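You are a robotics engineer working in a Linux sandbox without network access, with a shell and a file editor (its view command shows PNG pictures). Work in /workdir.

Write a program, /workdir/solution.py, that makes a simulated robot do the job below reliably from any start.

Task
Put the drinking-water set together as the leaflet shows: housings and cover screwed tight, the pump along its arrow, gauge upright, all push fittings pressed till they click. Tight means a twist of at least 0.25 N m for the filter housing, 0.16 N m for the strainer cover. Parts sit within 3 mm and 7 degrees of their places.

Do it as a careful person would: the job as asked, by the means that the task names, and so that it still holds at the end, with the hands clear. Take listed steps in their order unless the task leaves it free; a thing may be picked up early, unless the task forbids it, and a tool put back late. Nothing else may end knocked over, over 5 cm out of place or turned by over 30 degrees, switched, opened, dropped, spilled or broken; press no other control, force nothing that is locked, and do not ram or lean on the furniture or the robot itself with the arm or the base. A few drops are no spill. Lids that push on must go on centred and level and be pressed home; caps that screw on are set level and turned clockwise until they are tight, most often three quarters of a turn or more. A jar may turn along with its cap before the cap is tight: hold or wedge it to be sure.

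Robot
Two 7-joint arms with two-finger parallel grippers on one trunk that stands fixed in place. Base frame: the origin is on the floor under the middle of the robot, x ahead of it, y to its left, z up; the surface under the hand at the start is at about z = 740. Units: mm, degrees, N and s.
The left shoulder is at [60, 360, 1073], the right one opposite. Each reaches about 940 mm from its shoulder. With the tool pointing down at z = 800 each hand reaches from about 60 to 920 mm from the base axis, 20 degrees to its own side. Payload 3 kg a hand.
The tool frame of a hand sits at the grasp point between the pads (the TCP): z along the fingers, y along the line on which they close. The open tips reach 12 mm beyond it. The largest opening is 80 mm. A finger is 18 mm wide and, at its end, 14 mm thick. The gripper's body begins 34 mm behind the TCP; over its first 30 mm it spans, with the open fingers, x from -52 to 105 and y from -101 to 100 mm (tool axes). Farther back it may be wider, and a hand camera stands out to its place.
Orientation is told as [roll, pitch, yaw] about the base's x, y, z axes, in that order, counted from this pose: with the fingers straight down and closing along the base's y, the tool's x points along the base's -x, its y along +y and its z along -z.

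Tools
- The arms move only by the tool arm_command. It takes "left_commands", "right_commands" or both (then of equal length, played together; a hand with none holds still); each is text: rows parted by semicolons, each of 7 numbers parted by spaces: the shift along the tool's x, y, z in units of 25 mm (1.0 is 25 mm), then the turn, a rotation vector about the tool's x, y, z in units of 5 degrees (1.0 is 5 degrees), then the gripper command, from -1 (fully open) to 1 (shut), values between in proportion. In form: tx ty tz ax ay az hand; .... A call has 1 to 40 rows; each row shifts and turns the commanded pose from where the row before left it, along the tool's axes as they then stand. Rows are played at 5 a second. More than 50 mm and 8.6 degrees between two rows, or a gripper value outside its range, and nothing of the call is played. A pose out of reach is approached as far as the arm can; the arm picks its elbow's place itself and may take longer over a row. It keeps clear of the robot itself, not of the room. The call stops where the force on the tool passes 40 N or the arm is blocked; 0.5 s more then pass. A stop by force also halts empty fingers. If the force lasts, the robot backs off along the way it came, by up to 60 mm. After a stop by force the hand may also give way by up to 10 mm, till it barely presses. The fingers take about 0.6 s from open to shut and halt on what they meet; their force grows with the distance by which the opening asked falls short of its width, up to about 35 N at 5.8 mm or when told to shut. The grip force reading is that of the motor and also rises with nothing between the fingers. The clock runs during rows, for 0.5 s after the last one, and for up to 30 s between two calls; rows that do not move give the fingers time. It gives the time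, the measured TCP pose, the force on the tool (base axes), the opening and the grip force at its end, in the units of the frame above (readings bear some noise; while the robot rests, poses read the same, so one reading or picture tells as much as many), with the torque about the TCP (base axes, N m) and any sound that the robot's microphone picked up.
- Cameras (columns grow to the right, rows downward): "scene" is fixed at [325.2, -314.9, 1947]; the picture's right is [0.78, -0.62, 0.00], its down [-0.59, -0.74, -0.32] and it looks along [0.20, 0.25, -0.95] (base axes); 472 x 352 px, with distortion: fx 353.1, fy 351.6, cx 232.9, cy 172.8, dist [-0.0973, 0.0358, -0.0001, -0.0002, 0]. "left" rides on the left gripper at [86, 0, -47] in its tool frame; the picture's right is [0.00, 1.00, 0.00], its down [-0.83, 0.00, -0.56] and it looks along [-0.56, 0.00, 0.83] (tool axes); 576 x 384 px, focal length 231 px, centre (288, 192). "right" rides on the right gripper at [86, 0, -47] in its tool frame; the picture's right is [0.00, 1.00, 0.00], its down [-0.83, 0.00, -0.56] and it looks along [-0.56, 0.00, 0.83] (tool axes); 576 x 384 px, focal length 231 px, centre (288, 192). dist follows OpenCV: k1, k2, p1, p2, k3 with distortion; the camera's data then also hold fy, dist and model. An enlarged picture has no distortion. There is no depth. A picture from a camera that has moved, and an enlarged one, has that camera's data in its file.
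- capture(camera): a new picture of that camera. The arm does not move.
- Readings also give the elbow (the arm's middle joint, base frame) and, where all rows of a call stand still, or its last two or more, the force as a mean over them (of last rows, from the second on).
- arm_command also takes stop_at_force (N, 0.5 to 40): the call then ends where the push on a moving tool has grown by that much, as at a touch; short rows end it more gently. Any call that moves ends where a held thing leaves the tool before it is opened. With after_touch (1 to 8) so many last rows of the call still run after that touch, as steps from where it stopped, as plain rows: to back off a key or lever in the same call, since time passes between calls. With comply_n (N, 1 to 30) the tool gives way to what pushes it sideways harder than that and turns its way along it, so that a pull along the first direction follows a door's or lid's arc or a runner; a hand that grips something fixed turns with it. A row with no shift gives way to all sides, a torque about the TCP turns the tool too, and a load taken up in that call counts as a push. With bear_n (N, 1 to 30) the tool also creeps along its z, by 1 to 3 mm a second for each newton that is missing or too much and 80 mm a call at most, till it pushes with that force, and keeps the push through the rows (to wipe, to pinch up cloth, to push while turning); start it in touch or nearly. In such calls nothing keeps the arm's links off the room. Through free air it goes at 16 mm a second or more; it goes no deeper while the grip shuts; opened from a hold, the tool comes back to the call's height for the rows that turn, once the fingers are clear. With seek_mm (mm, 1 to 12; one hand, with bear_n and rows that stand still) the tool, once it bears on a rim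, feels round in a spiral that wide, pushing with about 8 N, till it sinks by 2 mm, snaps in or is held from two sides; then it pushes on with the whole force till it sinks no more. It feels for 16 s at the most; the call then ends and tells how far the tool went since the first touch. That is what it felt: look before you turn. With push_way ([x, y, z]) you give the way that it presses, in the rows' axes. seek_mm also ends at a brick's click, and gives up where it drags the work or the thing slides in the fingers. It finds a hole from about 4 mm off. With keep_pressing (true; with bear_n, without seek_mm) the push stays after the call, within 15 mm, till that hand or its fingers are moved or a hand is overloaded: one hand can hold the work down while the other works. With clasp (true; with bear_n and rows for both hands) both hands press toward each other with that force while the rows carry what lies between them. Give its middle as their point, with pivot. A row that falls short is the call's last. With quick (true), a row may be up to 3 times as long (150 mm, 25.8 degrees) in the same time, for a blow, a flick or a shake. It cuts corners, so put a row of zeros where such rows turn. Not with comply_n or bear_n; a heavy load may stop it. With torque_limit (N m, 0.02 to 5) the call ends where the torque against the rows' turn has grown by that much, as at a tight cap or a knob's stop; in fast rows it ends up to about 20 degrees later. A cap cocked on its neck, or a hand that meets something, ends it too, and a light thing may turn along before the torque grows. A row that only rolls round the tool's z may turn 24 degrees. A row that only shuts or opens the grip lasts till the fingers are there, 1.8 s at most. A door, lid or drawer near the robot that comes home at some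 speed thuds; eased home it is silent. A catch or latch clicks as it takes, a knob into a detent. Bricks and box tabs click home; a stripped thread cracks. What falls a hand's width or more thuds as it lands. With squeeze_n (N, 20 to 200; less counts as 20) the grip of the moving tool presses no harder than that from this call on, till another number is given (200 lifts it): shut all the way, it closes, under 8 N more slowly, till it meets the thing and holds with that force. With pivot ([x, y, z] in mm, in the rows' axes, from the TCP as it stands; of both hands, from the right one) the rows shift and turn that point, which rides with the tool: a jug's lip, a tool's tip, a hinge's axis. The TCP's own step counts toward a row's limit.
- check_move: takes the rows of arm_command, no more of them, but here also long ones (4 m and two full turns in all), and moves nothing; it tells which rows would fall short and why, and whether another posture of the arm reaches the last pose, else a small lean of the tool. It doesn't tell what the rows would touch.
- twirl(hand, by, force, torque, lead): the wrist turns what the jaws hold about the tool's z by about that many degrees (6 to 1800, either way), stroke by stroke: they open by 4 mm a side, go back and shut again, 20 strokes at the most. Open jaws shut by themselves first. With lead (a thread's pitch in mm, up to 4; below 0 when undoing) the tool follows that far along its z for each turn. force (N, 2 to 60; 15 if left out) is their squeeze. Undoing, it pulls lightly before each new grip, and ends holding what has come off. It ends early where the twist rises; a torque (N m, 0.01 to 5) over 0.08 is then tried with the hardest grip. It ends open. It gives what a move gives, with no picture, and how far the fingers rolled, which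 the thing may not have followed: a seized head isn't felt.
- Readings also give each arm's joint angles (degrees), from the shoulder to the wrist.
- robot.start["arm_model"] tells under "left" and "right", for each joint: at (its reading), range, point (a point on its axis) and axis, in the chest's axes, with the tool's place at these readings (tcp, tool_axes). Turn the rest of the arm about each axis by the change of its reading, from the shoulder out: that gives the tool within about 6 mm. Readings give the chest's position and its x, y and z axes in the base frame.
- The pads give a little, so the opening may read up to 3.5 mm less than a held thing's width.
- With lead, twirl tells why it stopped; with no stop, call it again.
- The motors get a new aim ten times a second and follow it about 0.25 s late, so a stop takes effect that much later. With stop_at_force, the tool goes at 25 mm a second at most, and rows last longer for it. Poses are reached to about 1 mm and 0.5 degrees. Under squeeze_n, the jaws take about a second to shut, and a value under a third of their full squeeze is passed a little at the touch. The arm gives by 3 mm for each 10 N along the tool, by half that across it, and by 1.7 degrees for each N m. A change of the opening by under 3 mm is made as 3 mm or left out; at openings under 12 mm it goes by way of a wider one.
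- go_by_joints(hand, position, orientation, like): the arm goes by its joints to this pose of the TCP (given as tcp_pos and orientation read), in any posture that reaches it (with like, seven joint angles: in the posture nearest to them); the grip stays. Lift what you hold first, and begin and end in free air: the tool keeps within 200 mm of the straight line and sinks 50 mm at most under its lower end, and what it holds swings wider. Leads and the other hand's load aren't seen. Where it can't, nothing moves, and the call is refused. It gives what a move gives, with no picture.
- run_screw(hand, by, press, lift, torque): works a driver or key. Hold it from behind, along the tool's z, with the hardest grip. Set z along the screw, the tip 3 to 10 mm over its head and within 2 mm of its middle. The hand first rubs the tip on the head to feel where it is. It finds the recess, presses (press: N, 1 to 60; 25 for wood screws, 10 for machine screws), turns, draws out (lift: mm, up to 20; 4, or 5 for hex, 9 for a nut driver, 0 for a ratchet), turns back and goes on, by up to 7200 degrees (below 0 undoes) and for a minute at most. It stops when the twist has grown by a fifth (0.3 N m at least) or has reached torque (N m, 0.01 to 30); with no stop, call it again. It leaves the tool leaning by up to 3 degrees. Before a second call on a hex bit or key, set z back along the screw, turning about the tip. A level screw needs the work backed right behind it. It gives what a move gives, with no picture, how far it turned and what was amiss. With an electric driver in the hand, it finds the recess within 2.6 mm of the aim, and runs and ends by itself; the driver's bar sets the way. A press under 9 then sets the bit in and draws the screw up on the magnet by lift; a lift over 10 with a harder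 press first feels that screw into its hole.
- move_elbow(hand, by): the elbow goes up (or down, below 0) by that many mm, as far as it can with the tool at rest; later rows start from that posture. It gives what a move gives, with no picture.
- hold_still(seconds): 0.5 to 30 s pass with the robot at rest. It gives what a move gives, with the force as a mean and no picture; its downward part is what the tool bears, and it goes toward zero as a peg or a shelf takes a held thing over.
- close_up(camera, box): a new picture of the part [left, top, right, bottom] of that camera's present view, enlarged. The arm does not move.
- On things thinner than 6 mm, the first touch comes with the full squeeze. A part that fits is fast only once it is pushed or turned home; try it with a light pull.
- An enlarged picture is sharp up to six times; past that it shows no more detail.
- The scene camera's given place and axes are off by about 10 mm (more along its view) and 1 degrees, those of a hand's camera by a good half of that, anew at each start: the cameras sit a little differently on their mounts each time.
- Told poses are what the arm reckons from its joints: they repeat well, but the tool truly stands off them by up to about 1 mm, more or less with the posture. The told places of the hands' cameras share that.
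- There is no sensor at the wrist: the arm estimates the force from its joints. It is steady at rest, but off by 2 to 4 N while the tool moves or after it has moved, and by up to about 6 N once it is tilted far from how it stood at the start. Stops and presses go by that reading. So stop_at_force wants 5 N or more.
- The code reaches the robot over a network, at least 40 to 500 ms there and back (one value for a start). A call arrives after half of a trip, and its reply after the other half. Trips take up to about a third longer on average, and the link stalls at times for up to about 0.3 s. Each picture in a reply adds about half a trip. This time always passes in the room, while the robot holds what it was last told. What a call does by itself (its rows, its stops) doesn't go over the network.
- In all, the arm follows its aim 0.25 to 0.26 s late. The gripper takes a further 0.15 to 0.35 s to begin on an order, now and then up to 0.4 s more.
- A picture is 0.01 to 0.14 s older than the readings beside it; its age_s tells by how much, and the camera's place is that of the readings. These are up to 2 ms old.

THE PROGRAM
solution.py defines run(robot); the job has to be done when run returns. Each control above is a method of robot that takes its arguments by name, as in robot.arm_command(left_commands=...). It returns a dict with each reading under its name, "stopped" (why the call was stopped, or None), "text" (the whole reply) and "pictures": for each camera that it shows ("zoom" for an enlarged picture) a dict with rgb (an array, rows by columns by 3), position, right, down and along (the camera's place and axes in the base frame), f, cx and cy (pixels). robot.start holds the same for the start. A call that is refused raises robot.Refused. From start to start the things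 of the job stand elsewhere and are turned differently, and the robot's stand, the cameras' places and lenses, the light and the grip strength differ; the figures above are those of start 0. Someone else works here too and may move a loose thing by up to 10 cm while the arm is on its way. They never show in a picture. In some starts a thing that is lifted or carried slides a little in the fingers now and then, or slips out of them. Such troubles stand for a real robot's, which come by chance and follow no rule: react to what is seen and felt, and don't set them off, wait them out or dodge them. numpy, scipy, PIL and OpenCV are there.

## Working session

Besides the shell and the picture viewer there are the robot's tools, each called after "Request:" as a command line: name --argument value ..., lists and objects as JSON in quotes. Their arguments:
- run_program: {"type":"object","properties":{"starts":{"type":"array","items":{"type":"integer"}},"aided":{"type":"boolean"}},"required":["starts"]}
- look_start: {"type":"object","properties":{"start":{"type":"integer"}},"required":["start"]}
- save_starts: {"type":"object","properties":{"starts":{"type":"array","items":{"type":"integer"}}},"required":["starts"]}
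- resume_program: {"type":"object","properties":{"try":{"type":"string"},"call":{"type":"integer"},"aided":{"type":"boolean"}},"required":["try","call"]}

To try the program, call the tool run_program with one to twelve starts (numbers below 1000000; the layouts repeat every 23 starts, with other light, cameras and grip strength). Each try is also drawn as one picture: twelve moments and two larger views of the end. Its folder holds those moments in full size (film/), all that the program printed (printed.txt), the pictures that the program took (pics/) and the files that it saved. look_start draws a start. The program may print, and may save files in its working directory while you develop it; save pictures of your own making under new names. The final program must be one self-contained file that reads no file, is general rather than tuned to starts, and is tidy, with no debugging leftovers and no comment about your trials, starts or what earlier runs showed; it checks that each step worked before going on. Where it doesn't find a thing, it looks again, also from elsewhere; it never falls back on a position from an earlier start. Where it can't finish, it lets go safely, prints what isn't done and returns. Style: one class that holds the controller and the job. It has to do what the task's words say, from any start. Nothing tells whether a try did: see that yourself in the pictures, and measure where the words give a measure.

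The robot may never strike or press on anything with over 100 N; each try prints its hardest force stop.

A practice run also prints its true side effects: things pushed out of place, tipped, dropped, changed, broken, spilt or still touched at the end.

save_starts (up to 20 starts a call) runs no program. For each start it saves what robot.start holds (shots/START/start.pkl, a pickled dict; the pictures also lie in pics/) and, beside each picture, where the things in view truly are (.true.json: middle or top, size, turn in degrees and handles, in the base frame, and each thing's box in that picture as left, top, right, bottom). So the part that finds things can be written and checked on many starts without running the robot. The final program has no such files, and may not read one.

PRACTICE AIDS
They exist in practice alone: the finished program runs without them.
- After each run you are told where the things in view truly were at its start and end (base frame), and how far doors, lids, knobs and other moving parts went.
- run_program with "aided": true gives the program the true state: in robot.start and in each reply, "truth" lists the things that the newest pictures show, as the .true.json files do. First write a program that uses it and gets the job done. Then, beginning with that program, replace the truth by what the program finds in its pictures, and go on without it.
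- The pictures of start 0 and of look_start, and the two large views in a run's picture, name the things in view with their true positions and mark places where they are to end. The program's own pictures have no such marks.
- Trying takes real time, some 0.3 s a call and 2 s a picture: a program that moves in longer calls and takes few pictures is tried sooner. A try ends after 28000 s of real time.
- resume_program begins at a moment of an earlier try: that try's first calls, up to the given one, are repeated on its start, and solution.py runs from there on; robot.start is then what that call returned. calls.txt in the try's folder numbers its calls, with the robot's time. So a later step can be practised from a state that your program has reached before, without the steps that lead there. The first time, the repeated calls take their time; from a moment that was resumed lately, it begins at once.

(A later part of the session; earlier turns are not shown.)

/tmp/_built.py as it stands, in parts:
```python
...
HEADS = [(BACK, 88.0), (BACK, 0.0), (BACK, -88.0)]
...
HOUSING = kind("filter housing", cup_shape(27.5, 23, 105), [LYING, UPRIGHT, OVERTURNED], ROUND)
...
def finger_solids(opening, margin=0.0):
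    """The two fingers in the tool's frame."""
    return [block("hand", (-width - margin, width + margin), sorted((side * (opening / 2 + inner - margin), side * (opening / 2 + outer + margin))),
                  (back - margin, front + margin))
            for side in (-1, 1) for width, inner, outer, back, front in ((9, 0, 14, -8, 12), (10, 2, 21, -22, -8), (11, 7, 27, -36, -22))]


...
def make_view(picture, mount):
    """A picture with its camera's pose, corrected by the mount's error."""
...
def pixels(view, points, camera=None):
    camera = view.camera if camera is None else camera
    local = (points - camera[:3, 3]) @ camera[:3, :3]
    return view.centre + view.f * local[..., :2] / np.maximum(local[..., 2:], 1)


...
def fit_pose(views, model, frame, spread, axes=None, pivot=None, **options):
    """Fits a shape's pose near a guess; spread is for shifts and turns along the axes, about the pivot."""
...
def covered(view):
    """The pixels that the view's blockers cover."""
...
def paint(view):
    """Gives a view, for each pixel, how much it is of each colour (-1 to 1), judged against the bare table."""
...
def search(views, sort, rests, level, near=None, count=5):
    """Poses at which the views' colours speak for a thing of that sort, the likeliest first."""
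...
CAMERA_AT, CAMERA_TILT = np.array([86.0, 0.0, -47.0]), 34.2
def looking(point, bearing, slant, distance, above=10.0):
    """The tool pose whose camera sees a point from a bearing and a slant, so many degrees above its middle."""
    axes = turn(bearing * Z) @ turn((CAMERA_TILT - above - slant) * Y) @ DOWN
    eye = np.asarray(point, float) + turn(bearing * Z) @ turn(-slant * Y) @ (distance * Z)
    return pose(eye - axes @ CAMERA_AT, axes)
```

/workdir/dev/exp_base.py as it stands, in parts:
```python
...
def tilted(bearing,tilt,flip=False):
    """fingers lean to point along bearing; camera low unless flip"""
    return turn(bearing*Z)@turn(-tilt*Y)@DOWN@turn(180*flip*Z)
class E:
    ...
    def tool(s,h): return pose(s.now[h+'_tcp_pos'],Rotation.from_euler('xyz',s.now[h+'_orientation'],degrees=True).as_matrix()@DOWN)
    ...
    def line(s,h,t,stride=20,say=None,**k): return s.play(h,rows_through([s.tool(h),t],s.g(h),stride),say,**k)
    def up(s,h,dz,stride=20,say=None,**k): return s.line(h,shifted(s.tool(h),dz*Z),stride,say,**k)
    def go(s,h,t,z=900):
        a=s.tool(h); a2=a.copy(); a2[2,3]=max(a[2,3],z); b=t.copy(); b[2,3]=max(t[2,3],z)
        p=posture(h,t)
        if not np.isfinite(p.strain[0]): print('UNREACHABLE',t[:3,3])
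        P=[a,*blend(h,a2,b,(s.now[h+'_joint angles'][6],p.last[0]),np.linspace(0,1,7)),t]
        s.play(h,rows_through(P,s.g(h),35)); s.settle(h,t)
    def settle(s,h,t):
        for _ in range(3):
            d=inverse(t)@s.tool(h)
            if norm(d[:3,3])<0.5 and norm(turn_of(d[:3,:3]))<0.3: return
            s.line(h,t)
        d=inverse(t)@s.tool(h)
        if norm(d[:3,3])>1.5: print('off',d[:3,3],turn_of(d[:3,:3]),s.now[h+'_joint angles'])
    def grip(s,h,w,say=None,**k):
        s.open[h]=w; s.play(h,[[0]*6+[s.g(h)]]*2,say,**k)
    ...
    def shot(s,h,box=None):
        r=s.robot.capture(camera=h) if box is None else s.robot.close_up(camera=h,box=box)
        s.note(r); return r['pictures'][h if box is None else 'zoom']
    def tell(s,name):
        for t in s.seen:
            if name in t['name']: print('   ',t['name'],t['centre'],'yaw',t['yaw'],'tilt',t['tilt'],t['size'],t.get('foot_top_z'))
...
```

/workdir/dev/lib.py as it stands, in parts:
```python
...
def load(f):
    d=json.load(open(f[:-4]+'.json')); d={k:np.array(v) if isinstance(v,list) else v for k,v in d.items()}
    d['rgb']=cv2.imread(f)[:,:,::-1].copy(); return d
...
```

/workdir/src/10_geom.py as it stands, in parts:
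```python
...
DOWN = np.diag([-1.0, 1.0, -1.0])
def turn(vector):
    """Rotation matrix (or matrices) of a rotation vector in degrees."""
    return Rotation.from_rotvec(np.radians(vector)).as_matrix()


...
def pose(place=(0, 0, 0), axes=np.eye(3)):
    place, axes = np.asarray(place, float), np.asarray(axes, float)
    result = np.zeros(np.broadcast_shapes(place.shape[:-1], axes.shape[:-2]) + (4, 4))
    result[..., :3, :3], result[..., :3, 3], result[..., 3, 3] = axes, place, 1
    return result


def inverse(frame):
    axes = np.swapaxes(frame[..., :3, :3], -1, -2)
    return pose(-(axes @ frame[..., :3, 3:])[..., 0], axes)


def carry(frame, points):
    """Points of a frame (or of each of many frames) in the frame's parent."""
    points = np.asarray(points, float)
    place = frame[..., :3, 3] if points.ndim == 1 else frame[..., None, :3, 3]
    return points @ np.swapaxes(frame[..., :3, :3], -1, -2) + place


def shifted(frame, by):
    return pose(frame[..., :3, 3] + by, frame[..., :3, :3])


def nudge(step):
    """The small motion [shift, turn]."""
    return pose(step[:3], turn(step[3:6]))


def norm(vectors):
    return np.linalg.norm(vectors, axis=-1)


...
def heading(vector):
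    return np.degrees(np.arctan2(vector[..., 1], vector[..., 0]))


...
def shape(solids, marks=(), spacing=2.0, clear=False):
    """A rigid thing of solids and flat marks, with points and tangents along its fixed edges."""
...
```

```bash
cd /workdir && cat dev/lib.py dev/exp_base.py dev/e1.py dev/e2.py dev/mk.sh dev/mont.py; cat /tmp/t9.py; ls runs /tmp/*.py
```

```text
import glob,json,os,sys,time,pickle
_src=''.join(open(f).read() for f in sorted(glob.glob('/workdir/src/*.py')))
open('/tmp/_built.py','w').write(_src)
exec(compile(_src,'/tmp/_built.py','exec'))
np.set_printoptions(precision=2,suppress=True,linewidth=200)
def load(f):
    d=json.load(open(f[:-4]+'.json')); d={k:np.array(v) if isinstance(v,list) else v for k,v in d.items()}
    d['rgb']=cv2.imread(f)[:,:,::-1].copy(); return d
def overlay(view,items,scale=1,gain=1.0):
    im=cv2.resize(np.clip(view.rgb[:,:,::-1]*gain,0,255).astype('u1'),None,fx=scale,fy=scale,interpolation=cv2.INTER_CUBIC)
    for m,fr in items:
        e=seen_edges(view,m,fr)
        for s in e.spots: cv2.circle(im,tuple((((s+.5)*scale-.5)*8).round().astype(int).tolist()),6,(0,255,255),-1,cv2.LINE_AA,3)
    return im
def mont(ims,cols,out='/tmp/m.png',scale=1.0):
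    ims=[cv2.imread(i) if isinstance(i,str) else i for i in ims]
    h,w=ims[0].shape[:2]
    ims=[cv2.resize(i,(int(w*scale),int(h*scale)),interpolation=cv2.INTER_AREA if scale<1 else cv2.INTER_CUBIC) for i in ims]
    while len(ims)%cols: ims.append(ims[0]*0)
    cv2.imwrite(out,np.vstack([np.hstack(ims[i:i+cols]) for i in range(0,len(ims),cols)]))
def fit_dims(views,build,dims,frame,spread,viewspread=(.5,.5,.5,.1,.1,.1),spans=(4,3,2,1.5,1.2,1),sd=1.5,contrast=12,mountspread=None,fixed=()):
    """dev: fit dimensions, pose, per-view errors"""
    names=[k for k in dims if k not in fixed]; dims=dict(dims); d0=dict(dims); n=len(names)
    groups={}
    gi=[groups.setdefault(tuple(v.told[:3,3].round(-1)),len(groups)) for v in views]
    G=len(groups); x=np.zeros(n+12+6*G)
    sp=np.r_[[sd]*n,np.maximum(spread,1e-3),mountspread or [1e-3]*6,list(viewspread)*G]
    base=[v.camera.copy() for v in views]
    def cam(x,i): return base[i]@nudge(x[n+6:n+12])@nudge(x[n+12+6*gi[i]:n+18+6*gi[i]])
    def fr(x): return shifted(pose(frame[:3,3],turn(x[n+3:n+6])@frame[:3,:3]),x[n:n+3])
    def mk(x): return build(Record(**{**d0,**{k:d0[k]+x[j] for j,k in enumerate(names)}}))
    for span in spans:
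        m=mk(x); ms=[]
        for j in range(n):
            y=x.copy(); y[j]+=1e-4; ms.append(mk(y))
        R=[];Pl=[];W=[];F=[]
        for i,v in enumerate(views):
            v.camera=cam(x,i); f=fr(x); e=seen_edges(v,m,f)
            if len(e.points)<4: continue
            J=np.zeros((len(e.points),len(x))); eye=carry(inverse(f),v.camera[:3,3])
            for j in range(n):
                p=outline(ms[j],eye)[0]
                if len(p)==len(e.keep): J[:,j]=((pixels(v,carry(f,p[e.keep]))-e.spots)*e.normals).sum(1)/e.scale*1e4
            for j in list(range(n,n+12))+list(range(n+12+6*gi[i],n+18+6*gi[i])):
                y=x.copy(); y[j]+=1e-4
                J[:,j]=((pixels(v,carry(fr(y),e.points),cam(y,i))-e.spots)*e.normals).sum(1)/e.scale*1e4
            a,b=find_steps(v,e,span,contrast); R.append(J*sp);Pl.append(a);W.append(b);F.append(np.full(len(a),.5/e.scale))
        R,Pl,W,F=(np.concatenate(q) for q in (R,Pl,W,F)); ch=np.zeros(len(x))
        for w in np.geomspace(span/3,span/6,8):
            w=np.hypot(w,F); l=agreement(Pl,W,R@ch,w[:,None]); s=l/(l.sum(1,keepdims=True)+.25); t=.3/w**2
            M=R.T@(R*(t*s.sum(1))[:,None])+np.eye(len(x)); ch=np.linalg.solve(M,R.T@(t*(s*Pl).sum(1))-x/sp)
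        x=x+ch*sp
    for i,v in enumerate(views): v.camera=cam(x,i)
    sdv=np.sqrt(np.diag(np.linalg.inv(M)))*sp
    print(', '.join('%s=%.2f(%.2f)'%(k,d0[k]+x[j],sdv[j]) for j,k in enumerate(names)))
    print('pose',fr(x)[:3,3],turn_of(fr(x)[:3,:3]),'mount',x[n+6:n+12],'view rms',x[n+12:].reshape(-1,6).std(0),'score',l.max(1).mean())
    return mk(x),fr(x)
def dataset(D):
    d=json.load(open(D+'/data.json')); V={}; Zs=[]
    for l in d['log']:
        v=make_view(load(D+'/'+l['file']+'.png'),np.eye(4)); v.hand=l['hand']; v.tool=np.array(l['tool']); v.blockers=[(finger_solids(80,12),v.tool)]; v.log=l
        if l['kind']=='full': V[l['hand'],l['pose']]=v
        else: Zs.append(v)
    return V,Zs,d['things']
RUNS=sorted(os.path.dirname(r) for r in glob.glob('/workdir/runs/0[01]*_start*/data.json'))

import json
np.set_printoptions(precision=2,suppress=True,linewidth=200)
def tilted(bearing,tilt,flip=False):
    """fingers lean to point along bearing; camera low unless flip"""
    return turn(bearing*Z)@turn(-tilt*Y)@DOWN@turn(180*flip*Z)
class E:
    def __init__(s,robot):
        s.robot=robot; s.now=robot.start; s.open={h:80. for h in SIDES}; s.things={}; s.note(s.now); s.n=0
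    def note(s,r):
        t=r.get('truth',[]); t=t.get('things',[]) if isinstance(t,dict) else t
        s.seen=t
    def tool(s,h): return pose(s.now[h+'_tcp_pos'],Rotation.from_euler('xyz',s.now[h+'_orientation'],degrees=True).as_matrix()@DOWN)
    def g(s,h): return 1-s.open[h]/40
    def play(s,h,rows,say=None,**k):
        for i in range(0,len(rows),40):
            s.now=s.robot.arm_command(**{h+'_commands':rows_text(rows[i:i+40])},**k)
            if s.now['stopped']: break
        if say or s.now['stopped']: s.say(h,say or '')
        return s.now['stopped']
    def say(s,h,w):
        n=s.now; extra={k:v for k,v in n.items() if not k.startswith(('left','right','chest')) and k not in('text','pictures','truth','time','stopped','stops so far')}
        print(w,'t%.0f'%n['time'],n[h+'_tcp_pos'],n[h+'_orientation'],'F',n[h+'_force'],'T',n[h+'_ft_torque'],'w',n[h+'_grip_width'],n[h+'_finger_force'],'j7',n[h+'_joint angles'][6],n['stopped'] or '',extra or '')
    def line(s,h,t,stride=20,say=None,**k): return s.play(h,rows_through([s.tool(h),t],s.g(h),stride),say,**k)
    def up(s,h,dz,stride=20,say=None,**k): return s.line(h,shifted(s.tool(h),dz*Z),stride,say,**k)
    def go(s,h,t,z=900):
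        a=s.tool(h); a2=a.copy(); a2[2,3]=max(a[2,3],z); b=t.copy(); b[2,3]=max(t[2,3],z)
        p=posture(h,t)
        if not np.isfinite(p.strain[0]): print('UNREACHABLE',t[:3,3])
        P=[a,*blend(h,a2,b,(s.now[h+'_joint angles'][6],p.last[0]),np.linspace(0,1,7)),t]
        s.play(h,rows_through(P,s.g(h),35)); s.settle(h,t)
    def settle(s,h,t):
        for _ in range(3):
            d=inverse(t)@s.tool(h)
            if norm(d[:3,3])<0.5 and norm(turn_of(d[:3,:3]))<0.3: return
            s.line(h,t)
        d=inverse(t)@s.tool(h)
        if norm(d[:3,3])>1.5: print('off',d[:3,3],turn_of(d[:3,:3]),s.now[h+'_joint angles'])
    def grip(s,h,w,say=None,**k):
        s.open[h]=w; s.play(h,[[0]*6+[s.g(h)]]*2,say,**k)
    def still(s,h,n,say=None,**k): return s.play(h,[[0]*6+[s.g(h)]]*n,say,**k)
    def shot(s,h,box=None):
        r=s.robot.capture(camera=h) if box is None else s.robot.close_up(camera=h,box=box)
        s.note(r); return r['pictures'][h if box is None else 'zoom']
    def tell(s,name):
        for t in s.seen:
            if name in t['name']: print('   ',t['name'],t['centre'],'yaw',t['yaw'],'tilt',t['tilt'],t['size'],t.get('foot_top_z'))
    def park(s,h): s.go(h,pose((380,-520*SIDES[h],1080),DOWN))
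PL=pose((670,-50,763))
def at(xy,z): return carry(PL,(*xy,z))
def run(robot):
    s=E(robot); h='left'; s.park('right')
    t=pose((604,225,795),tilted(0,0))
    s.grip(h,55); s.go(h,shifted(t,50*Z)); s.line(h,t); s.grip(h,0); s.up(h,30); s.line(h,pose((480,450,825),DOWN)); s.up(h,-29); s.grip(h,55); s.up(h,60)
    for ring,head,tilt,b in (((522,329),0,0,0),((612,319),1,0,0),((701,309),2,20,-35)):
        t=pose((*ring,754+tilt*.1),tilted(-6,tilt))
        s.grip(h,70); s.go(h,shifted(t,30*Z),830); s.line(h,t); s.grip(h,42)
        g=pose(at(HEADS[head],22),tilted(b,tilt))
        s.go(h,shifted(g,30*Z),840); s.line(h,g,4,'down',stop_at_force=10)
        s.grip(h,66); s.up(h,40)
    for c,head,tilt,b in (((480,450),0,0,0),((384,249),1,0,0),((819,322),2,20,-35)):
        t=pose((*c,795),tilted(0,tilt))
        s.grip(h,55); s.go(h,shifted(t,50*Z)); s.line(h,t); s.settle(h,t); s.grip(h,0,squeeze_n=20)
        g=pose(at(HEADS[head],21+55),tilted(b,tilt))
        s.go(h,shifted(g,25*Z),940); s.line(h,g,3,'down',stop_at_force=10)
        s.grip(h,50); s.up(h,60)
    s.shot(h); s.tell('ring'); s.tell('cart')
PL=pose((670,-50,763))
def at(xy,z): return carry(PL,(*xy,z))
def run(robot):
    s=E(robot); h='left'
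    d=turn(35*Z)@X
    t=pose(np.array((466,149,768))-37.5*d,tilted(35,50,True))
    s.grip(h,75); s.go(h,t@pose((0,0,-60))); s.shot(h); s.line(h,t); s.settle(h,t); s.grip(h,0,'gripped',squeeze_n=200); s.shot(h)
    s.up(h,130,say='lift'); s.shot(h); s.tell('hous')
    g=pose(at(HEADS[0],21+90),tilted(-10,40))
    s.go(h,pose((520,100,980),tilted(-10,40)),900); s.shot(h); s.tell('hous')
    s.go(h,shifted(g,85*Z),980); s.shot(h); s.line(h,shifted(g,8*Z),10,'over',stop_at_force=8); s.shot(h); s.tell('hous')
    for k in range(5):
        if s.up(h,-4,2,'down',stop_at_force=8): break
    s.shot(h); s.tell('hous')
    s.grip(h,64,'open'); s.line(h,s.tool(h)@pose((0,0,-50))); s.shot(h); s.tell('hous')
    g=pose(at(HEADS[0],21+85),DOWN)
    s.grip(h,66); s.go(h,shifted(g,40*Z),930); s.line(h,g); s.shot(h)
    for k in range(8):
        s.now=robot.twirl(hand=h,by=90,force=30,torque=0.35,lead=3); s.say(h,'twirl'); print(s.now['text'][-330:] if k<2 else ''); s.shot(h); s.tell('hous')
#!/bin/bash
cd /workdir; cat src/[0-5]*.py dev/exp_base.py $1 > solution.py; python3 -m py_compile solution.py
import sys,cv2,numpy as np
def mont(ims,cols,out='/tmp/m.png',scale=1.0):
    ims=[cv2.imread(i) if isinstance(i,str) else i for i in ims]
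    h,w=ims[0].shape[:2]
    ims=[cv2.resize(i,(int(w*scale),int(h*scale)),interpolation=cv2.INTER_AREA if scale<1 else cv2.INTER_CUBIC) for i in ims]
    while len(ims)%cols: ims.append(ims[0]*0)
    cv2.imwrite(out,np.vstack([np.hstack(ims[i:i+cols]) for i in range(0,len(ims),cols)]))
if __name__=='__main__':
    mont(sys.argv[4:],int(sys.argv[2]),sys.argv[1],float(sys.argv[3]))
import sys; sys.path.insert(0,'/workdir/dev')
from lib import *
cal=pickle.load(open('/workdir/dev/cal.pkl','rb')); gt=pickle.load(open('/workdir/dev/gt.pkl','rb'))
ORDER=[LEAFLET,BOARD,RING,RING,RING,RACK,PUMP,CARTRIDGES[1],CARTRIDGES[2],LINK,LINK,*TAILS,GAUGE,CARTRIDGES[0],MESH,HOUSING,HOUSING,HOUSING,COVER]
ims=[]
for D in [RUNS[int(i)] for i in sys.argv[1:]] or RUNS:
    V,Zs,T=dataset(D); t0=time.time()
    vs=[v for k,v in V.items() if k[1]<=(3 if k[0]=='right' else 2)]
    for v in vs:
        v.camera=v.told@cal[D,v.hand][1]; v.blockers=[(finger_solids(80,3),v.tool),(PLATE.solids,cal[D,'right'][0])]; paint(v); v.free=covered(v)==0
    items=[]; line=''
    for k in ORDER:
        t=time.time(); hits=search(vs,k,k.rests[:2 if k.shape.clear else 1],k.level)
        if not hits: print(D,k.name,'none'); continue
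        h=hits[0]; c=carry(h.frame,k.shape.middle)
        G=[f for n,f,s in gt[D] if k.name.split()[-1] in n and (k.name.split()[0] in n)]
        e=''
        if G:
            g=min(G,key=lambda f:norm(carry(f,k.shape.middle)-c)); d=norm(carry(g,k.shape.middle)-c); an=max(angle_between(g[:3,2],h.frame[:3,2]),angle_between(g[:3,0],h.frame[:3,0]) if k.spins==1 else 0)
            if k.shape.clear: an=min(an,180-an)
            e='%.0f/%.0f'%(d,an)+('!!!' if d>6 or an>12 else '')
        far=[x for x in hits if norm(carry(x.frame,k.shape.middle)-c)>30]
        line+='%s %s g%.0f s%.2f (%.0f) | '%(k.name[:7],e,h.gain,h.share,far[0].gain if far else 0)
        set_aside(vs,k.solids,h.frame); items.append((k.shape,h.frame))
    print(D[-8:],'%.0fs'%(time.time()-t0),line)
    ims+=[overlay(V['right',0],items),overlay(V['right',2],items),overlay(V['left',0],items)]
mont(ims[:12],3)
/tmp/_built.py
/tmp/k.py
/tmp/o.py
/tmp/p.py
/tmp/p2.py
/tmp/t1.py
/tmp/t2.py
/tmp/t3.py
/tmp/t4.py
/tmp/t5.py
/tmp/t6.py
/tmp/t7.py
/tmp/t8.py
/tmp/t9.py

runs:
003_start1
004_start0
005_start0
006_start0
007_start0
008_start0
009_start1
010_start12
010_start13
010_start18
010_start2
010_start20
010_start22
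010_start3
010_start5
010_start6
010_start7
011_start0
012_start0
013_start0
014_start0
015_start0
```

View /workdir/start0/pics/000_scene.png

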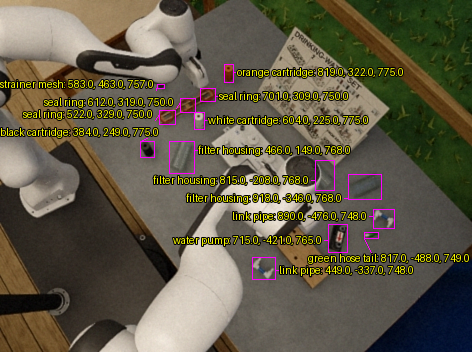

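```bash
cd /workdir && ls shots/0 shots/0/pics && python3 -c "
import json,glob
for f in sorted(glob.glob('shots/0/pics/*.true.json')):
    d=json.load(open(f)); print(f)
    for t in (d['things'] if isinstance(d,dict) else d): print('  ',{k:v for k,v in t.items() if k not in ('box',)})
" | cut -c1-260; cat runs/015_start0/printed.txt | cut -c1-250 | head -40; tail -5 runs/014_start0/calls.txt | cut -c1-200
```

```text
shots/0:
pics
start.pkl

shots/0/pics:
000_left.json
000_left.png
000_left.true.json
000_right.json
000_right.png
000_right.true.json
000_scene.json
000_scene.png
000_scene.true.json
shots/0/pics/000_left.true.json
   {'name': 'seal ring', 'centre': [522.0, 329.0, 750.0], 'size': [58.0, 57.0, 5.0], 'yaw': -96.0, 'tilt': 0, 'foot_top_z': [748.0, 753.0]}
   {'name': 'white cartridge', 'centre': [604.0, 225.0, 775.0], 'size': [34.0, 34.0, 70.0], 'yaw': -85.0, 'tilt': 0, 'foot_top_z': [740.0, 810.0]}
   {'name': 'seal ring', 'centre': [612.0, 319.0, 750.0], 'size': [58.0, 57.0, 5.0], 'yaw': -96.0, 'tilt': 0, 'foot_top_z': [748.0, 753.0]}
   {'name': 'black cartridge', 'centre': [384.0, 249.0, 775.0], 'size': [34.0, 34.0, 70.0], 'yaw': -12.0, 'tilt': 0, 'foot_top_z': [740.0, 810.0]}
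   {'name': 'seal ring', 'centre': [701.0, 309.0, 750.0], 'size': [58.0, 57.0, 5.0], 'yaw': -96.0, 'tilt': 0, 'foot_top_z': [748.0, 753.0]}
   {'name': 'orange cartridge', 'centre': [819.0, 322.0, 775.0], 'size': [34.0, 34.0, 70.0], 'yaw': -74.0, 'tilt': 0, 'foot_top_z': [740.0, 810.0]}
   {'name': 'strainer mesh', 'centre': [583.0, 463.0, 757.0], 'size': [23.0, 22.0, 34.0], 'yaw': 6.0, 'tilt': 0, 'foot_top_z': [740.0, 774.0]}
   {'name': 'filter housing', 'centre': [918.0, -346.0, 768.0], 'size': [56.0, 56.0, 105.0], 'yaw': 166.0, 'tilt': 90, 'foot_top_z': [740.0, 796.0]}
   {'name': 'filter housing', 'centre': [815.0, -208.0, 768.0], 'size': [56.0, 56.0, 105.0], 'yaw': -89.0, 'tilt': 90, 'foot_top_z': [740.0, 796.0]}
   {'name': 'filter housing', 'centre': [466.0, 149.0, 768.0], 'size': [56.0, 56.0, 105.0], 'yaw': 35.0, 'tilt': 90, 'foot_top_z': [740.0, 796.0]}
   {'name': 'strainer cover', 'centre': [528.0, -16.0, 760.0], 'size': [40.0, 40.0, 56.0], 'yaw': -29.0, 'tilt': 90, 'foot_top_z': [740.0, 780.0]}
   {'name': 'water pump', 'centre': [715.0, -421.0, 765.0], 'size': [86.0, 44.0, 50.0], 'yaw': -146.0, 'tilt': 0, 'foot_top_z': [740.0, 790.0]}
   {'name': 'link pipe', 'centre': [449.0, -337.0, 748.0], 'size': [71.0, 16.0, 39.0], 'yaw': -78.0, 'tilt': 90, 'foot_top_z': [740.0, 756.0]}
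   {'name': 'blue hose tail', 'centre': [456.0, -80.0, 749.0], 'size': [18.0, 18.0, 47.0], 'yaw': 45.0, 'tilt': 90, 'foot_top_z': [740.0, 758.0]}
   {'name': 'link pipe', 'centre': [890.0, -476.0, 748.0], 'size': [71.0, 16.0, 39.0], 'yaw': 110.0, 'tilt': 90, 'foot_top_z': [740.0, 756.0]}
   {'name': 'green hose tail', 'centre': [817.0, -488.0, 749.0], 'size': [18.0, 18.0, 47.0], 'yaw': 60.0, 'tilt': 90, 'foot_top_z': [740.0, 758.0]}
shots/0/pics/000_right.true.json
   {'name': 'seal ring', 'centre': [522.0, 329.0, 750.0], 'size': [58.0, 57.0, 5.0], 'yaw': -96.0, 'tilt': 0, 'foot_top_z': [748.0, 753.0]}
   {'name': 'white cartridge', 'centre': [604.0, 225.0, 775.0], 'size': [34.0, 34.0, 70.0], 'yaw': -85.0, 'tilt': 0, 'foot_top_z': [740.0, 810.0]}
   {'name': 'seal ring', 'centre': [612.0, 319.0, 750.0], 'size': [58.0, 57.0, 5.0], 'yaw': -96.0, 'tilt': 0, 'foot_top_z': [748.0, 753.0]}
   {'name': 'black cartridge', 'centre': [384.0, 249.0, 775.0], 'size': [34.0, 34.0, 70.0], 'yaw': -12.0, 'tilt': 0, 'foot_top_z': [740.0, 810.0]}
   {'name': 'seal ring', 'centre': [701.0, 309.0, 750.0], 'size': [58.0, 57.0, 5.0], 'yaw': -96.0, 'tilt': 0, 'foot_top_z': [748.0, 753.0]}
   {'name': 'orange cartridge', 'centre': [819.0, 322.0, 775.0], 'size': [34.0, 34.0, 70.0], 'yaw': -74.0, 'tilt': 0, 'foot_top_z': [740.0, 810.0]}
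   {'name': 'strainer mesh', 'centre': [583.0, 463.0, 757.0], 'size': [23.0, 22.0, 34.0], 'yaw': 6.0, 'tilt': 0, 'foot_top_z': [740.0, 774.0]}
   {'name': 'filter housing', 'centre': [918.0, -346.0, 768.0], 'size': [56.0, 56.0, 105.0], 'yaw': 166.0, 'tilt': 90, 'foot_top_z': [740.0, 796.0]}
   {'name': 'filter housing', 'centre': [815.0, -208.0, 768.0], 'size': [56.0, 56.0, 105.0], 'yaw': -89.0, 'tilt': 90, 'foot_top_z': [740.0, 796.0]}
   {'name': 'filter housing', 'centre': [466.0, 149.0, 768.0], 'size': [56.0, 56.0, 105.0], 'yaw': 35.0, 'tilt': 90, 'foot_top_z': [740.0, 796.0]}
   {'name': 'strainer cover', 'centre': [528.0, -16.0, 760.0], 'size': [40.0, 40.0, 56.0], 'yaw': -29.0, 'tilt': 90, 'foot_top_z': [740.0, 780.0]}
   {'name': 'water pump', 'centre': [715.0, -421.0, 765.0], 'size': [86.0, 44.0, 50.0], 'yaw': -146.0, 'tilt': 0, 'foot_top_z': [740.0, 790.0]}
   {'name': 'link pipe', 'centre': [449.0, -337.0, 748.0], 'size': [71.0, 16.0, 39.0], 'yaw': -78.0, 'tilt': 90, 'foot_top_z': [740.0, 756.0]}
   {'name': 'blue hose tail', 'centre': [456.0, -80.0, 749.0], 'size': [18.0, 18.0, 47.0], 'yaw': 45.0, 'tilt': 90, 'foot_top_z': [740.0, 758.0]}
   {'name': 'link pipe', 'centre': [890.0, -476.0, 748.0], 'size': [71.0, 16.0, 39.0], 'yaw': 110.0, 'tilt': 90, 'foot_top_z': [740.0, 756.0]}
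   {'name': 'green hose tail', 'centre': [817.0, -488.0, 749.0], 'size': [18.0, 18.0, 47.0], 'yaw': 60.0, 'tilt': 90, 'foot_top_z': [740.0, 758.0]}
shots/0/pics/000_scene.true.json
   {'name': 'seal ring', 'centre': [522.0, 329.0, 750.0], 'size': [58.0, 57.0, 5.0], 'yaw': -96.0, 'tilt': 0, 'foot_top_z': [748.0, 753.0]}
   {'name': 'white cartridge', 'centre': [604.0, 225.0, 775.0], 'size': [34.0, 34.0, 70.0], 'yaw': -85.0, 'tilt': 0, 'foot_top_z': [740.0, 810.0]}
   {'name': 'seal ring', 'centre': [612.0, 319.0, 750.0], 'size': [58.0, 57.0, 5.0], 'yaw': -96.0, 'tilt': 0, 'foot_top_z': [748.0, 753.0]}
   {'name': 'black cartridge', 'centre': [384.0, 249.0, 775.0], 'size': [34.0, 34.0, 70.0], 'yaw': -12.0, 'tilt': 0, 'foot_top_z': [740.0, 810.0]}
   {'name': 'seal ring', 'centre': [701.0, 309.0, 750.0], 'size': [58.0, 57.0, 5.0], 'yaw': -96.0, 'tilt': 0, 'foot_top_z': [748.0, 753.0]}
   {'name': 'orange cartridge', 'centre': [819.0, 322.0, 775.0], 'size': [34.0, 34.0, 70.0], 'yaw': -74.0, 'tilt': 0, 'foot_top_z': [740.0, 810.0]}
   {'name': 'strainer mesh', 'centre': [583.0, 463.0, 757.0], 'size': [23.0, 22.0, 34.0], 'yaw': 6.0, 'tilt': 0, 'foot_top_z': [740.0, 774.0]}
   {'name': 'filter housing', 'centre': [918.0, -346.0, 768.0], 'size': [56.0, 56.0, 105.0], 'yaw': 166.0, 'tilt': 90, 'foot_top_z': [740.0, 796.0]}
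   {'name': 'filter housing', 'centre': [815.0, -208.0, 768.0], 'size': [56.0, 56.0, 105.0], 'yaw': -89.0, 'tilt': 90, 'foot_top_z': [740.0, 796.0]}
   {'name': 'filter housing', 'centre': [466.0, 149.0, 768.0], 'size': [56.0, 56.0, 105.0], 'yaw': 35.0, 'tilt': 90, 'foot_top_z': [740.0, 796.0]}
   {'name': 'strainer cover', 'centre': [528.0, -16.0, 760.0], 'size': [40.0, 40.0, 56.0], 'yaw': -29.0, 'tilt': 90, 'foot_top_z': [740.0, 780.0]}
   {'name': 'water pump', 'centre': [715.0, -421.0, 765.0], 'size': [86.0, 44.0, 50.0], 'yaw': -146.0, 'tilt': 0, 'foot_top_z': [740.0, 790.0]}
   {'name': 'link pipe', 'centre': [449.0, -337.0, 748.0], 'size': [71.0, 16.0, 39.0], 'yaw': -78.0, 'tilt': 90, 'foot_top_z': [740.0, 756.0]}
   {'name': 'blue hose tail', 'centre': [456.0, -80.0, 749.0], 'size': [18.0, 18.0, 47.0], 'yaw': 45.0, 'tilt': 90, 'foot_top_z': [740.0, 758.0]}
   {'name': 'link pipe', 'centre': [890.0, -476.0, 748.0], 'size': [71.0, 16.0, 39.0], 'yaw': 110.0, 'tilt': 90, 'foot_top_z': [740.0, 756.0]}
   {'name': 'green hose tail', 'centre': [817.0, -488.0, 749.0], 'size': [18.0, 18.0, 47.0], 'yaw': 60.0, 'tilt': 90, 'foot_top_z': [740.0, 758.0]}
 t179 [427.1, 115.0, 783.4] [1.7, 47.7, -144.0] F [0.7, 2.4, -1.7] T [-0.28, -0.09, 0.13] w 74.8 0.1 j7 -19.5 stopped in row 4 (left hand): the force on the tool passed its limit at 54 N (the readings are from after the stop); the commanded pose is n
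 t180 [431.1, 115.6, 783.7] [1.7, 48.6, -144.1] F [0.9, 1.5, 2.1] T [-0.11, 0.05, 0.16] w 74.8 0.1 j7 -19.3 stopped in row 2 (left hand): the force on the tool passed its limit at 50 N (the readings are from after the stop); the commanded pose is now
 t181 [432.9, 116.0, 783.9] [2.0, 48.5, -144.1] F [-1.7, 1.2, 5.0] T [-0.17, -0.03, 0.11] w 74.8 0.1 j7 -19.2 stopped in row 2 (left hand): the force on the tool passed its limit at 63 N (the readings are from after the stop); the commanded pose is n
 t182 [434.0, 116.7, 783.8] [1.7, 48.4, -144.4] F [-1.9, 3.0, 5.7] T [-0.48, 0.18, -0.11] w 74.8 0.0 j7 -19.6 stopped in row 1 (left hand): the force on the tool passed its limit at 48 N (the readings are from after the stop); the commanded pose is n
off [  7.45   8.1  -15.7 ] [-1.25 -1.59 -0.42] [24.5, 25.0, 20.1, 140.8, -91.6, 54.7, -19.6]
gripped t184 [434.1, 116.5, 784.7] [1.8, 49.1, -144.1] F [0.2, 0.7, 7.1] T [0.0, -0.05, 0.19] w 54.8 34.7 j7 -19.4  
lift t186 [433.1, 116.8, 913.6] [1.7, 48.9, -144.1] F [1.1, 2.8, -3.0] T [-0.13, -0.05, 0.06] w 54.1 33.5 j7 -39.1  
    filter housing [918.0, -346.0, 768.0] yaw 166.0 tilt 90 [56.0, 56.0, 105.0] [740.0, 796.0]
    filter housing [815.0, -208.0, 768.0] yaw -89.0 tilt 90 [56.0, 56.0, 105.0] [740.0, 796.0]
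    filter housing [437.0, 120.0, 896.0] yaw 134.0 tilt 90 [56.0, 56.0, 105.0] [856.0, 935.0]
    filter housing [918.0, -346.0, 768.0] yaw 166.0 tilt 90 [56.0, 56.0, 105.0] [740.0, 796.0]
    filter housing [815.0, -208.0, 768.0] yaw -89.0 tilt 90 [56.0, 56.0, 105.0] [740.0, 796.0]
    filter housing [537.0, 96.0, 975.0] yaw -151.0 tilt 10 [56.0, 56.0, 105.0] [917.0, 1034.0]
over t204 [712.7, 37.6, 913.2] [-0.1, -40.1, -10.2] F [-0.7, 0.6, -3.3] T [0.21, -0.06, 0.28] w 52.9 29.0 j7 81.4 stopped in row 6 (left hand): the force on the tool changed by as much as was asked; the commanded pose now lies on the row's line, as f
    filter housing [918.0, -346.0, 768.0] yaw 166.0 tilt 90 [56.0, 56.0, 105.0] [740.0, 796.0]
    filter housing [815.0, -208.0, 768.0] yaw -89.0 tilt 90 [56.0, 56.0, 105.0] [740.0, 796.0]
    filter housing [731.0, 34.0, 910.0] yaw -154.0 tilt 6 [56.0, 56.0, 105.0] [854.0, 966.0]
down t205 [712.1, 38.2, 911.0] [0.1, -40.3, -10.4] F [-0.9, 1.5, 1.4] T [0.08, 0.03, 0.22] w 52.9 28.6 j7 82.4  
down t207 [712.2, 38.3, 909.2] [0.3, -40.4, -10.5] F [0.4, 2.1, 5.2] T [0.13, -0.05, 0.15] w 52.5 34.1 j7 82.9  
down t208 [713.1, 37.6, 907.5] [0.4, -40.6, -10.6] F [1.8, 0.1, 9.9] T [0.19, -0.07, 0.27] w 52.2 32.6 j7 83.9  
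down t210 [713.0, 37.4, 899.5] [0.1, -40.0, -10.3] F [-0.5, 2.5, -5.2] T [0.1, -0.12, 0.13] w 51.8 30.5 j7 83.6  
down t211 [712.2, 38.0, 893.7] [0.0, -40.0, -10.3] F [0.1, 0.7, -3.4] T [0.25, -0.07, 0.37] w 51.4 30.6 j7 85.2  
    filter housing [918.0, -346.0, 768.0] yaw 166.0 tilt 90 [56.0, 56.0, 105.0] [740.0, 796.0]
    filter housing [815.0, -208.0, 768.0] yaw -89.0 tilt 90 [56.0, 56.0, 105.0] [740.0, 796.0]
    filter housing [734.0, 34.0, 889.0] yaw -151.0 tilt 28 [56.0, 56.0, 105.0] [825.0, 954.0]
open t213 [712.2, 37.9, 893.7] [0.1, -40.0, -10.3] F [0.4, 1.1, -2.3] T [0.14, -0.07, 0.3] w 64.5 0.1 j7 85.2  
    filter housing [918.0, -346.0, 768.0] yaw 166.0 tilt 90 [56.0, 56.0, 105.0] [740.0, 796.0]
    filter housing [815.0, -208.0, 768.0] yaw -89.0 tilt 90 [56.0, 56.0, 105.0] [740.0, 796.0]
    filter housing [687.0, 37.0, 831.0] yaw -151.0 tilt 27 [56.0, 56.0, 105.0] [768.0, 895.0]
twirl t226 [713.0, 38.0, 869.3] [0.0, 0.1, -0.2] F [-0.6, 1.0, -1.1] T [-0.26, -0.25, 0.0] w 0.3 0.1 j7 38.5 the jaws are shut, and hold nothing {'fingers rolled': 0.0, 'strokes': 0}
r_force: 0.0
right_joint angles: [-8.5, -36.0, -16.4, 150.2, -10.5, 65.1, -17.4]
right_elbow: [-63.9, -365.1, 1375.1]
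chest position: [0.0, -0.0, 1072.9]
chest axes: [[1.0, 0.0, 0.0], [0.0, 1.0, 0.0], [0.0, 0.0, 1.0]]
stops so far: 4, the hardest at 63 N
fingers rolled: 0.0
strokes: 0
stopped: the jaws are shut, and hold nothing
    filter housing [918.0, -346.0, 768.0] yaw 166.0 tilt 90 [56.0, 56.0, 105.0] [740.0, 796.0]
97 162.0 s arm_command
98 164.5 s arm_command
99 166.4 s arm_command
100 167.6 s arm_command
101 167.8 s capture
```

```bash
cd /workdir && ls runs/015_start0 runs/015_start0/film runs/010_start2 | head -80; cat runs/015_start0/calls.txt | tail -40 | cut -c1-160
```

```text
runs/010_start2:
calls.txt
d000.json
d000.png
d001.json
d001.png
d002.json
d002.png
d003.json
d003.png
d004.json
d004.png
d005.json
d005.png
d006.json
d006.png
d007.json
d007.png
d008.json
d008.png
d009.json
d009.png
d010.json
d010.png
d011.json
d011.png
d012.json
d012.png
d013.json
d013.png
d014.json
d014.png
d015.json
d015.png
d016.json
d016.png
d017.json
d017.png
d018.json
d018.png
d019.json
d019.png
d020.json
d020.png
d021.json
d021.png
d022.json
d022.png
d023.json
d023.png
d024.json
d024.png
d025.json
d025.png
d026.json
d026.png
d027.json
d027.png
d028.json
d028.png
data.json
film
film.png
pics
printed.txt
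solution.py

runs/015_start0:
calls.txt
film
film.png
pics
printed.txt
solution.py

runs/015_start0/film:
00_0s.png
01_16s.png
02_32s.png
03_49s.png
120 195.3 s capture
121 197.7 s arm_command
122 198.6 s arm_command
123 199.5 s arm_command
124 200.3 s arm_command
125 200.5 s capture
126 203.6 s arm_command
127 203.7 s capture
128 204.9 s arm_command
129 206.7 s arm_command
130 207.8 s arm_command
131 209.6 s arm_command
132 211.4 s arm_command
133 211.6 s capture
134 213.2 s arm_command
135 214.5 s arm_command
136 214.6 s capture
137 215.8 s arm_command
138 218.1 s arm_command
139 218.9 s arm_command
140 219.8 s arm_command
141 220.7 s arm_command
142 222.1 s arm_command
143 222.2 s capture
144 226.3 s twirl
145 226.4 s capture
146 228.7 s twirl
147 228.9 s capture
148 231.1 s twirl
149 231.3 s capture
150 233.5 s twirl
151 233.7 s capture
152 235.9 s twirl
153 236.1 s capture
154 238.3 s twirl
155 238.5 s capture
156 240.7 s twirl
157 240.9 s capture
158 243.1 s twirl
159 243.3 s capture
```

```bash
cd /workdir && cat >> dev/exp_base.py <<'EOF'
MOUNT={'right':nudge(np.array([0.95,7.9,12.2,-.18,.36,.54])),'left':nudge(np.array([3.8,-1,4.7,0,-.63,-.25]))}
PL=pose((670,-50,763))
def at(xy,z): return carry(PL,(*xy,z))
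def view(s,h,point=None,reach=None):
    if point is None: p=s.shot(h)
    else:
        cam=s.tool(h)@pose(CAMERA_AT,np.array([[0,1,0],[-.827,0,-.562],[-.562,0,.827]]).T)
        v0=Record(camera=cam@MOUNT[h],f=231,centre=np.array([287.5,191.5]))
        c=pixels(v0,point); r=max(32,231*reach/norm(point-cam[:3,3]))
        c=np.clip(c,(1.5*r,r),(576-1.5*r,384-r))
        p=s.shot(h,[int(x) for x in (c[0]-1.5*r,c[1]-r,c[0]+1.5*r,c[1]+r)])
    v=make_view(p,MOUNT[h]); v.blockers=[(finger_solids(s.now[h+'_grip_width'],1),s.tool(h))]
    return v
def locate(s,h,k,near,bearing=0,slant=15,dist=220,rest=0,move=True):
    near=np.array(near,float)
    if move: s.go(h,looking(near,bearing,slant,dist))
    v=view(s,h); paint(v); v.free=covered(v)==0
    hits=search([v],k,[k.rests[rest]],k.level,near=near)
    f=hits[0].frame; c=carry(f,k.shape.middle)
    z=view(s,h,c,k.shape.reach*1.4+10)
    fs=[f]+([pose(c)@pose(axes=turn(180*Z))@pose(-c)@f] if k.shape.clear and rest==0 else [])
    fits=[fit_pose([z],k.shape,g,(4,4,.3,.2,.2,5),spans=(5,2.5,1.5),contrast=5 if k.shape.clear else 12) for g in fs]
    b=max(fits,key=lambda r:r.score)
    print('located',k.name,carry(b.frame,k.shape.middle),'z',b.frame[:3,2],'x',b.frame[:3,0],[round(r.score,2) for r in fits]); s.tell(k.name.split()[-1])
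    return b.frame
def inhand(s,h,k,guess,spread=(3,1,3,1,6,1)):
    c=carry(guess,k.shape.middle); z=view(s,h,c,k.shape.reach*1.4+10); t=s.tool(h)
    r=fit_pose([z],k.shape,guess,spread,axes=t[:3,:3],pivot=t[:3,3],spans=(5,2.5,1.5),contrast=5 if k.shape.clear else 12)
    print('in hand',r.values,np.sqrt(np.diag(r.doubt)),'%.2f'%r.score,carry(r.frame,k.shape.middle)); return r.frame
EOF
cat > dev/e2.py <<'EOF'
def run(robot):
    s=E(robot); h='left'; k=HOUSING
    f=locate(s,h,k,(466,149,768))
    for _ in range(2):
        d=-f[:3,2]; t=pose(carry(f,(0,0,85)),tilted(heading(d),48,True))
        s.grip(h,78); s.go(h,t@pose((0,0,-70)))
        f=locate(s,h,k,carry(f,k.shape.middle),move=False)
    d=-f[:3,2]; t=pose(carry(f,(0,0,85)),tilted(heading(d),48,True))
    s.line(h,t@pose((0,0,-70))); s.line(h,t,8,stop_at_force=10); s.settle(h,t); s.grip(h,0,'gripped',squeeze_n=200)
    g=inverse(f)@s.tool(h)
    s.up(h,100,say='lift'); inhand(s,h,k,s.tool(h)@inverse(g)); s.tell('hous')
    t=pose((500,250,740),turn(180*Z))@g
    print(t, tilted(0,42))
    t=pose((500,250,740+85),tilted(0,42))
    s.go(h,shifted(t,30*Z)); f=inhand(s,h,k,s.tool(h)@inverse(g)); s.tell('hous')
    s.line(h,shifted(t,-3*Z),3,'set down',stop_at_force=6)
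    s.grip(h,75,'open'); s.line(h,s.tool(h)@pose((0,0,-60))); s.shot(h); s.tell('hous')
    f=locate(s,h,k,(500,250,790),rest=1)
    t=pose(carry(f,(0,0,88)),DOWN)
    s.go(h,shifted(t,50*Z)); s.line(h,t,8,stop_at_force=10); s.settle(h,t); s.grip(h,0,'gripped')
    g=inverse(f)@s.tool(h)
    t=pose(at(HEADS[0],21+88),DOWN)
    s.go(h,shifted(t,85*Z),980); inhand(s,h,k,s.tool(h)@inverse(g)); s.tell('hous')
    s.line(h,shifted(t,8*Z),10,'over',stop_at_force=8); s.shot(h); s.tell('hous')
    s.up(h,-30,2,'down',stop_at_force=8)
    s.shot(h); s.tell('hous')
EOF
dev/mk.sh dev/e2.py
```

```text
(no output)
```

Request:
resume_program --try "014_start0" --call 101 --aided true

```text
start 0: the program crashed; ended at 192 s after 17 calls; force stops 0; side effects: none; picture: runs/016_start0/film.png
truly, at the start (base frame, mm): seal ring middle [522.0, 329.0, 750.0], turned -96.0 degrees; white cartridge middle [604.0, 225.0, 775.0], turned -85.0 degrees; seal ring middle [612.0, 319.0, 750.0], turned -96.0 degrees; black cartridge middle [384.0, 249.0, 775.0], turned -12.0 degrees; seal ring middle [701.0, 309.0, 750.0], turned -96.0 degrees; orange cartridge middle [819.0, 322.0, 775.0], turned -74.0 degrees; strainer mesh middle [583.0, 463.0, 757.0], turned 6.0 degrees; filter housing middle [918.0, -346.0, 768.0], turned 166.0 degrees; filter housing middle [815.0, -208.0, 768.0], turned -89.0 degrees; filter housing middle [466.0, 149.0, 768.0], turned 35.0 degrees; strainer cover middle [528.0, -16.0, 760.0], turned -29.0 degrees; water pump middle [715.0, -421.0, 765.0], turned -146.0 degrees; link pipe middle [449.0, -337.0, 748.0], turned -78.0 degrees; blue hose tail middle [456.0, -80.0, 749.0], turned 45.0 degrees; link pipe middle [890.0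, -476.0, 748.0], turned 110.0 degrees; green hose tail middle [817.0, -488.0, 749.0], turned 60.0 degrees
truly, at the end (base frame, mm): seal ring middle [713.0, 38.0, 766.0], turned -91.0 degrees; white cartridge middle [712.0, 38.0, 819.0], turned -85.0 degrees; seal ring middle [713.0, -50.0, 766.0], turned -91.0 degrees; black cartridge middle [712.0, -50.0, 819.0], turned -13.0 degrees; seal ring middle [713.0, -139.0, 766.0], turned -125.0 degrees; orange cartridge middle [712.0, -138.0, 819.0], turned -110.0 degrees; strainer mesh middle [583.0, 463.0, 757.0], turned 6.0 degrees; filter housing middle [918.0, -346.0, 768.0], turned 166.0 degrees; filter housing middle [815.0, -208.0, 768.0], turned -89.0 degrees; filter housing middle [405.0, 94.0, 768.0], turned 133.0 degrees; strainer cover middle [528.0, -16.0, 760.0], turned -29.0 degrees; water pump middle [715.0, -421.0, 765.0], turned -146.0 degrees; link pipe middle [449.0, -337.0, 748.0], turned -78.0 degrees; blue hose tail middle [456.0, -80.0, 749.0], turned 45.0 degrees; link pipe middle [890.0, -476.0, 748.0], turned 110.0 degrees; green hose tail middle [817.0, -488.0, 749.0], turned 60.0 degrees
located filter housing [467.35 149.62 768.26] z [-0.82 -0.57 -0.  ] x [ 0.  0. -1.] [np.float64(0.43), np.float64(0.49)]
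    filter housing [918.0, -346.0, 768.0] yaw 166.0 tilt 90 [56.0, 56.0, 105.0] [740.0, 796.0]
    filter housing [815.0, -208.0, 768.0] yaw -89.0 tilt 90 [56.0, 56.0, 105.0] [740.0, 796.0]
    filter housing [466.0, 149.0, 768.0] yaw 35.0 tilt 90 [56.0, 56.0, 105.0] [740.0, 796.0]
located filter housing [552.9  -36.99 767.5 ] z [-0.87  0.49 -0.  ] x [ 0. -0. -1.] [np.float64(0.22), np.float64(0.27)]
    filter housing [918.0, -346.0, 768.0] yaw 166.0 tilt 90 [56.0, 56.0, 105.0] [740.0, 796.0]
    filter housing [815.0, -208.0, 768.0] yaw -89.0 tilt 90 [56.0, 56.0, 105.0] [740.0, 796.0]
    filter housing [405.0, 94.0, 768.0] yaw 133.0 tilt 90 [56.0, 56.0, 105.0] [730.0, 806.0]
Traceback (most recent call last):
  File "solution.py", line 837, in run
    f=locate(s,h,k,carry(f,k.shape.middle),move=False)
  File "solution.py", line 820, in locate
    f=hits[0].frame; c=carry(f,k.shape.middle)
      ~~~~^^^
IndexError: list index out of range
```

```bash
cd /workdir && python3 - <<'EOF'
s=open('dev/e2.py').read()
s=s.replace("""    for _ in range(2):
        d=-f[:3,2]; t=pose(carry(f,(0,0,85)),tilted(heading(d),48,True))
        s.grip(h,78); s.go(h,t@pose((0,0,-70)))
        f=locate(s,h,k,carry(f,k.shape.middle),move=False)
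""","""    d=-f[:3,2]; t=pose(carry(f,(0,0,85)),tilted(heading(d),48,True))
    s.grip(h,78); s.go(h,t@pose((0,0,-70)))
    f=locate(s,h,k,(405,94,768))
    d=-f[:3,2]; t=pose(carry(f,(0,0,85)),tilted(heading(d),48,True))
    s.go(h,t@pose((0,0,-70)))
    f=locate(s,h,k,carry(f,k.shape.middle),move=False)
""")
open('dev/e2.py','w').write(s)
EOF
dev/mk.sh dev/e2.py
```

```text
(no output)
```

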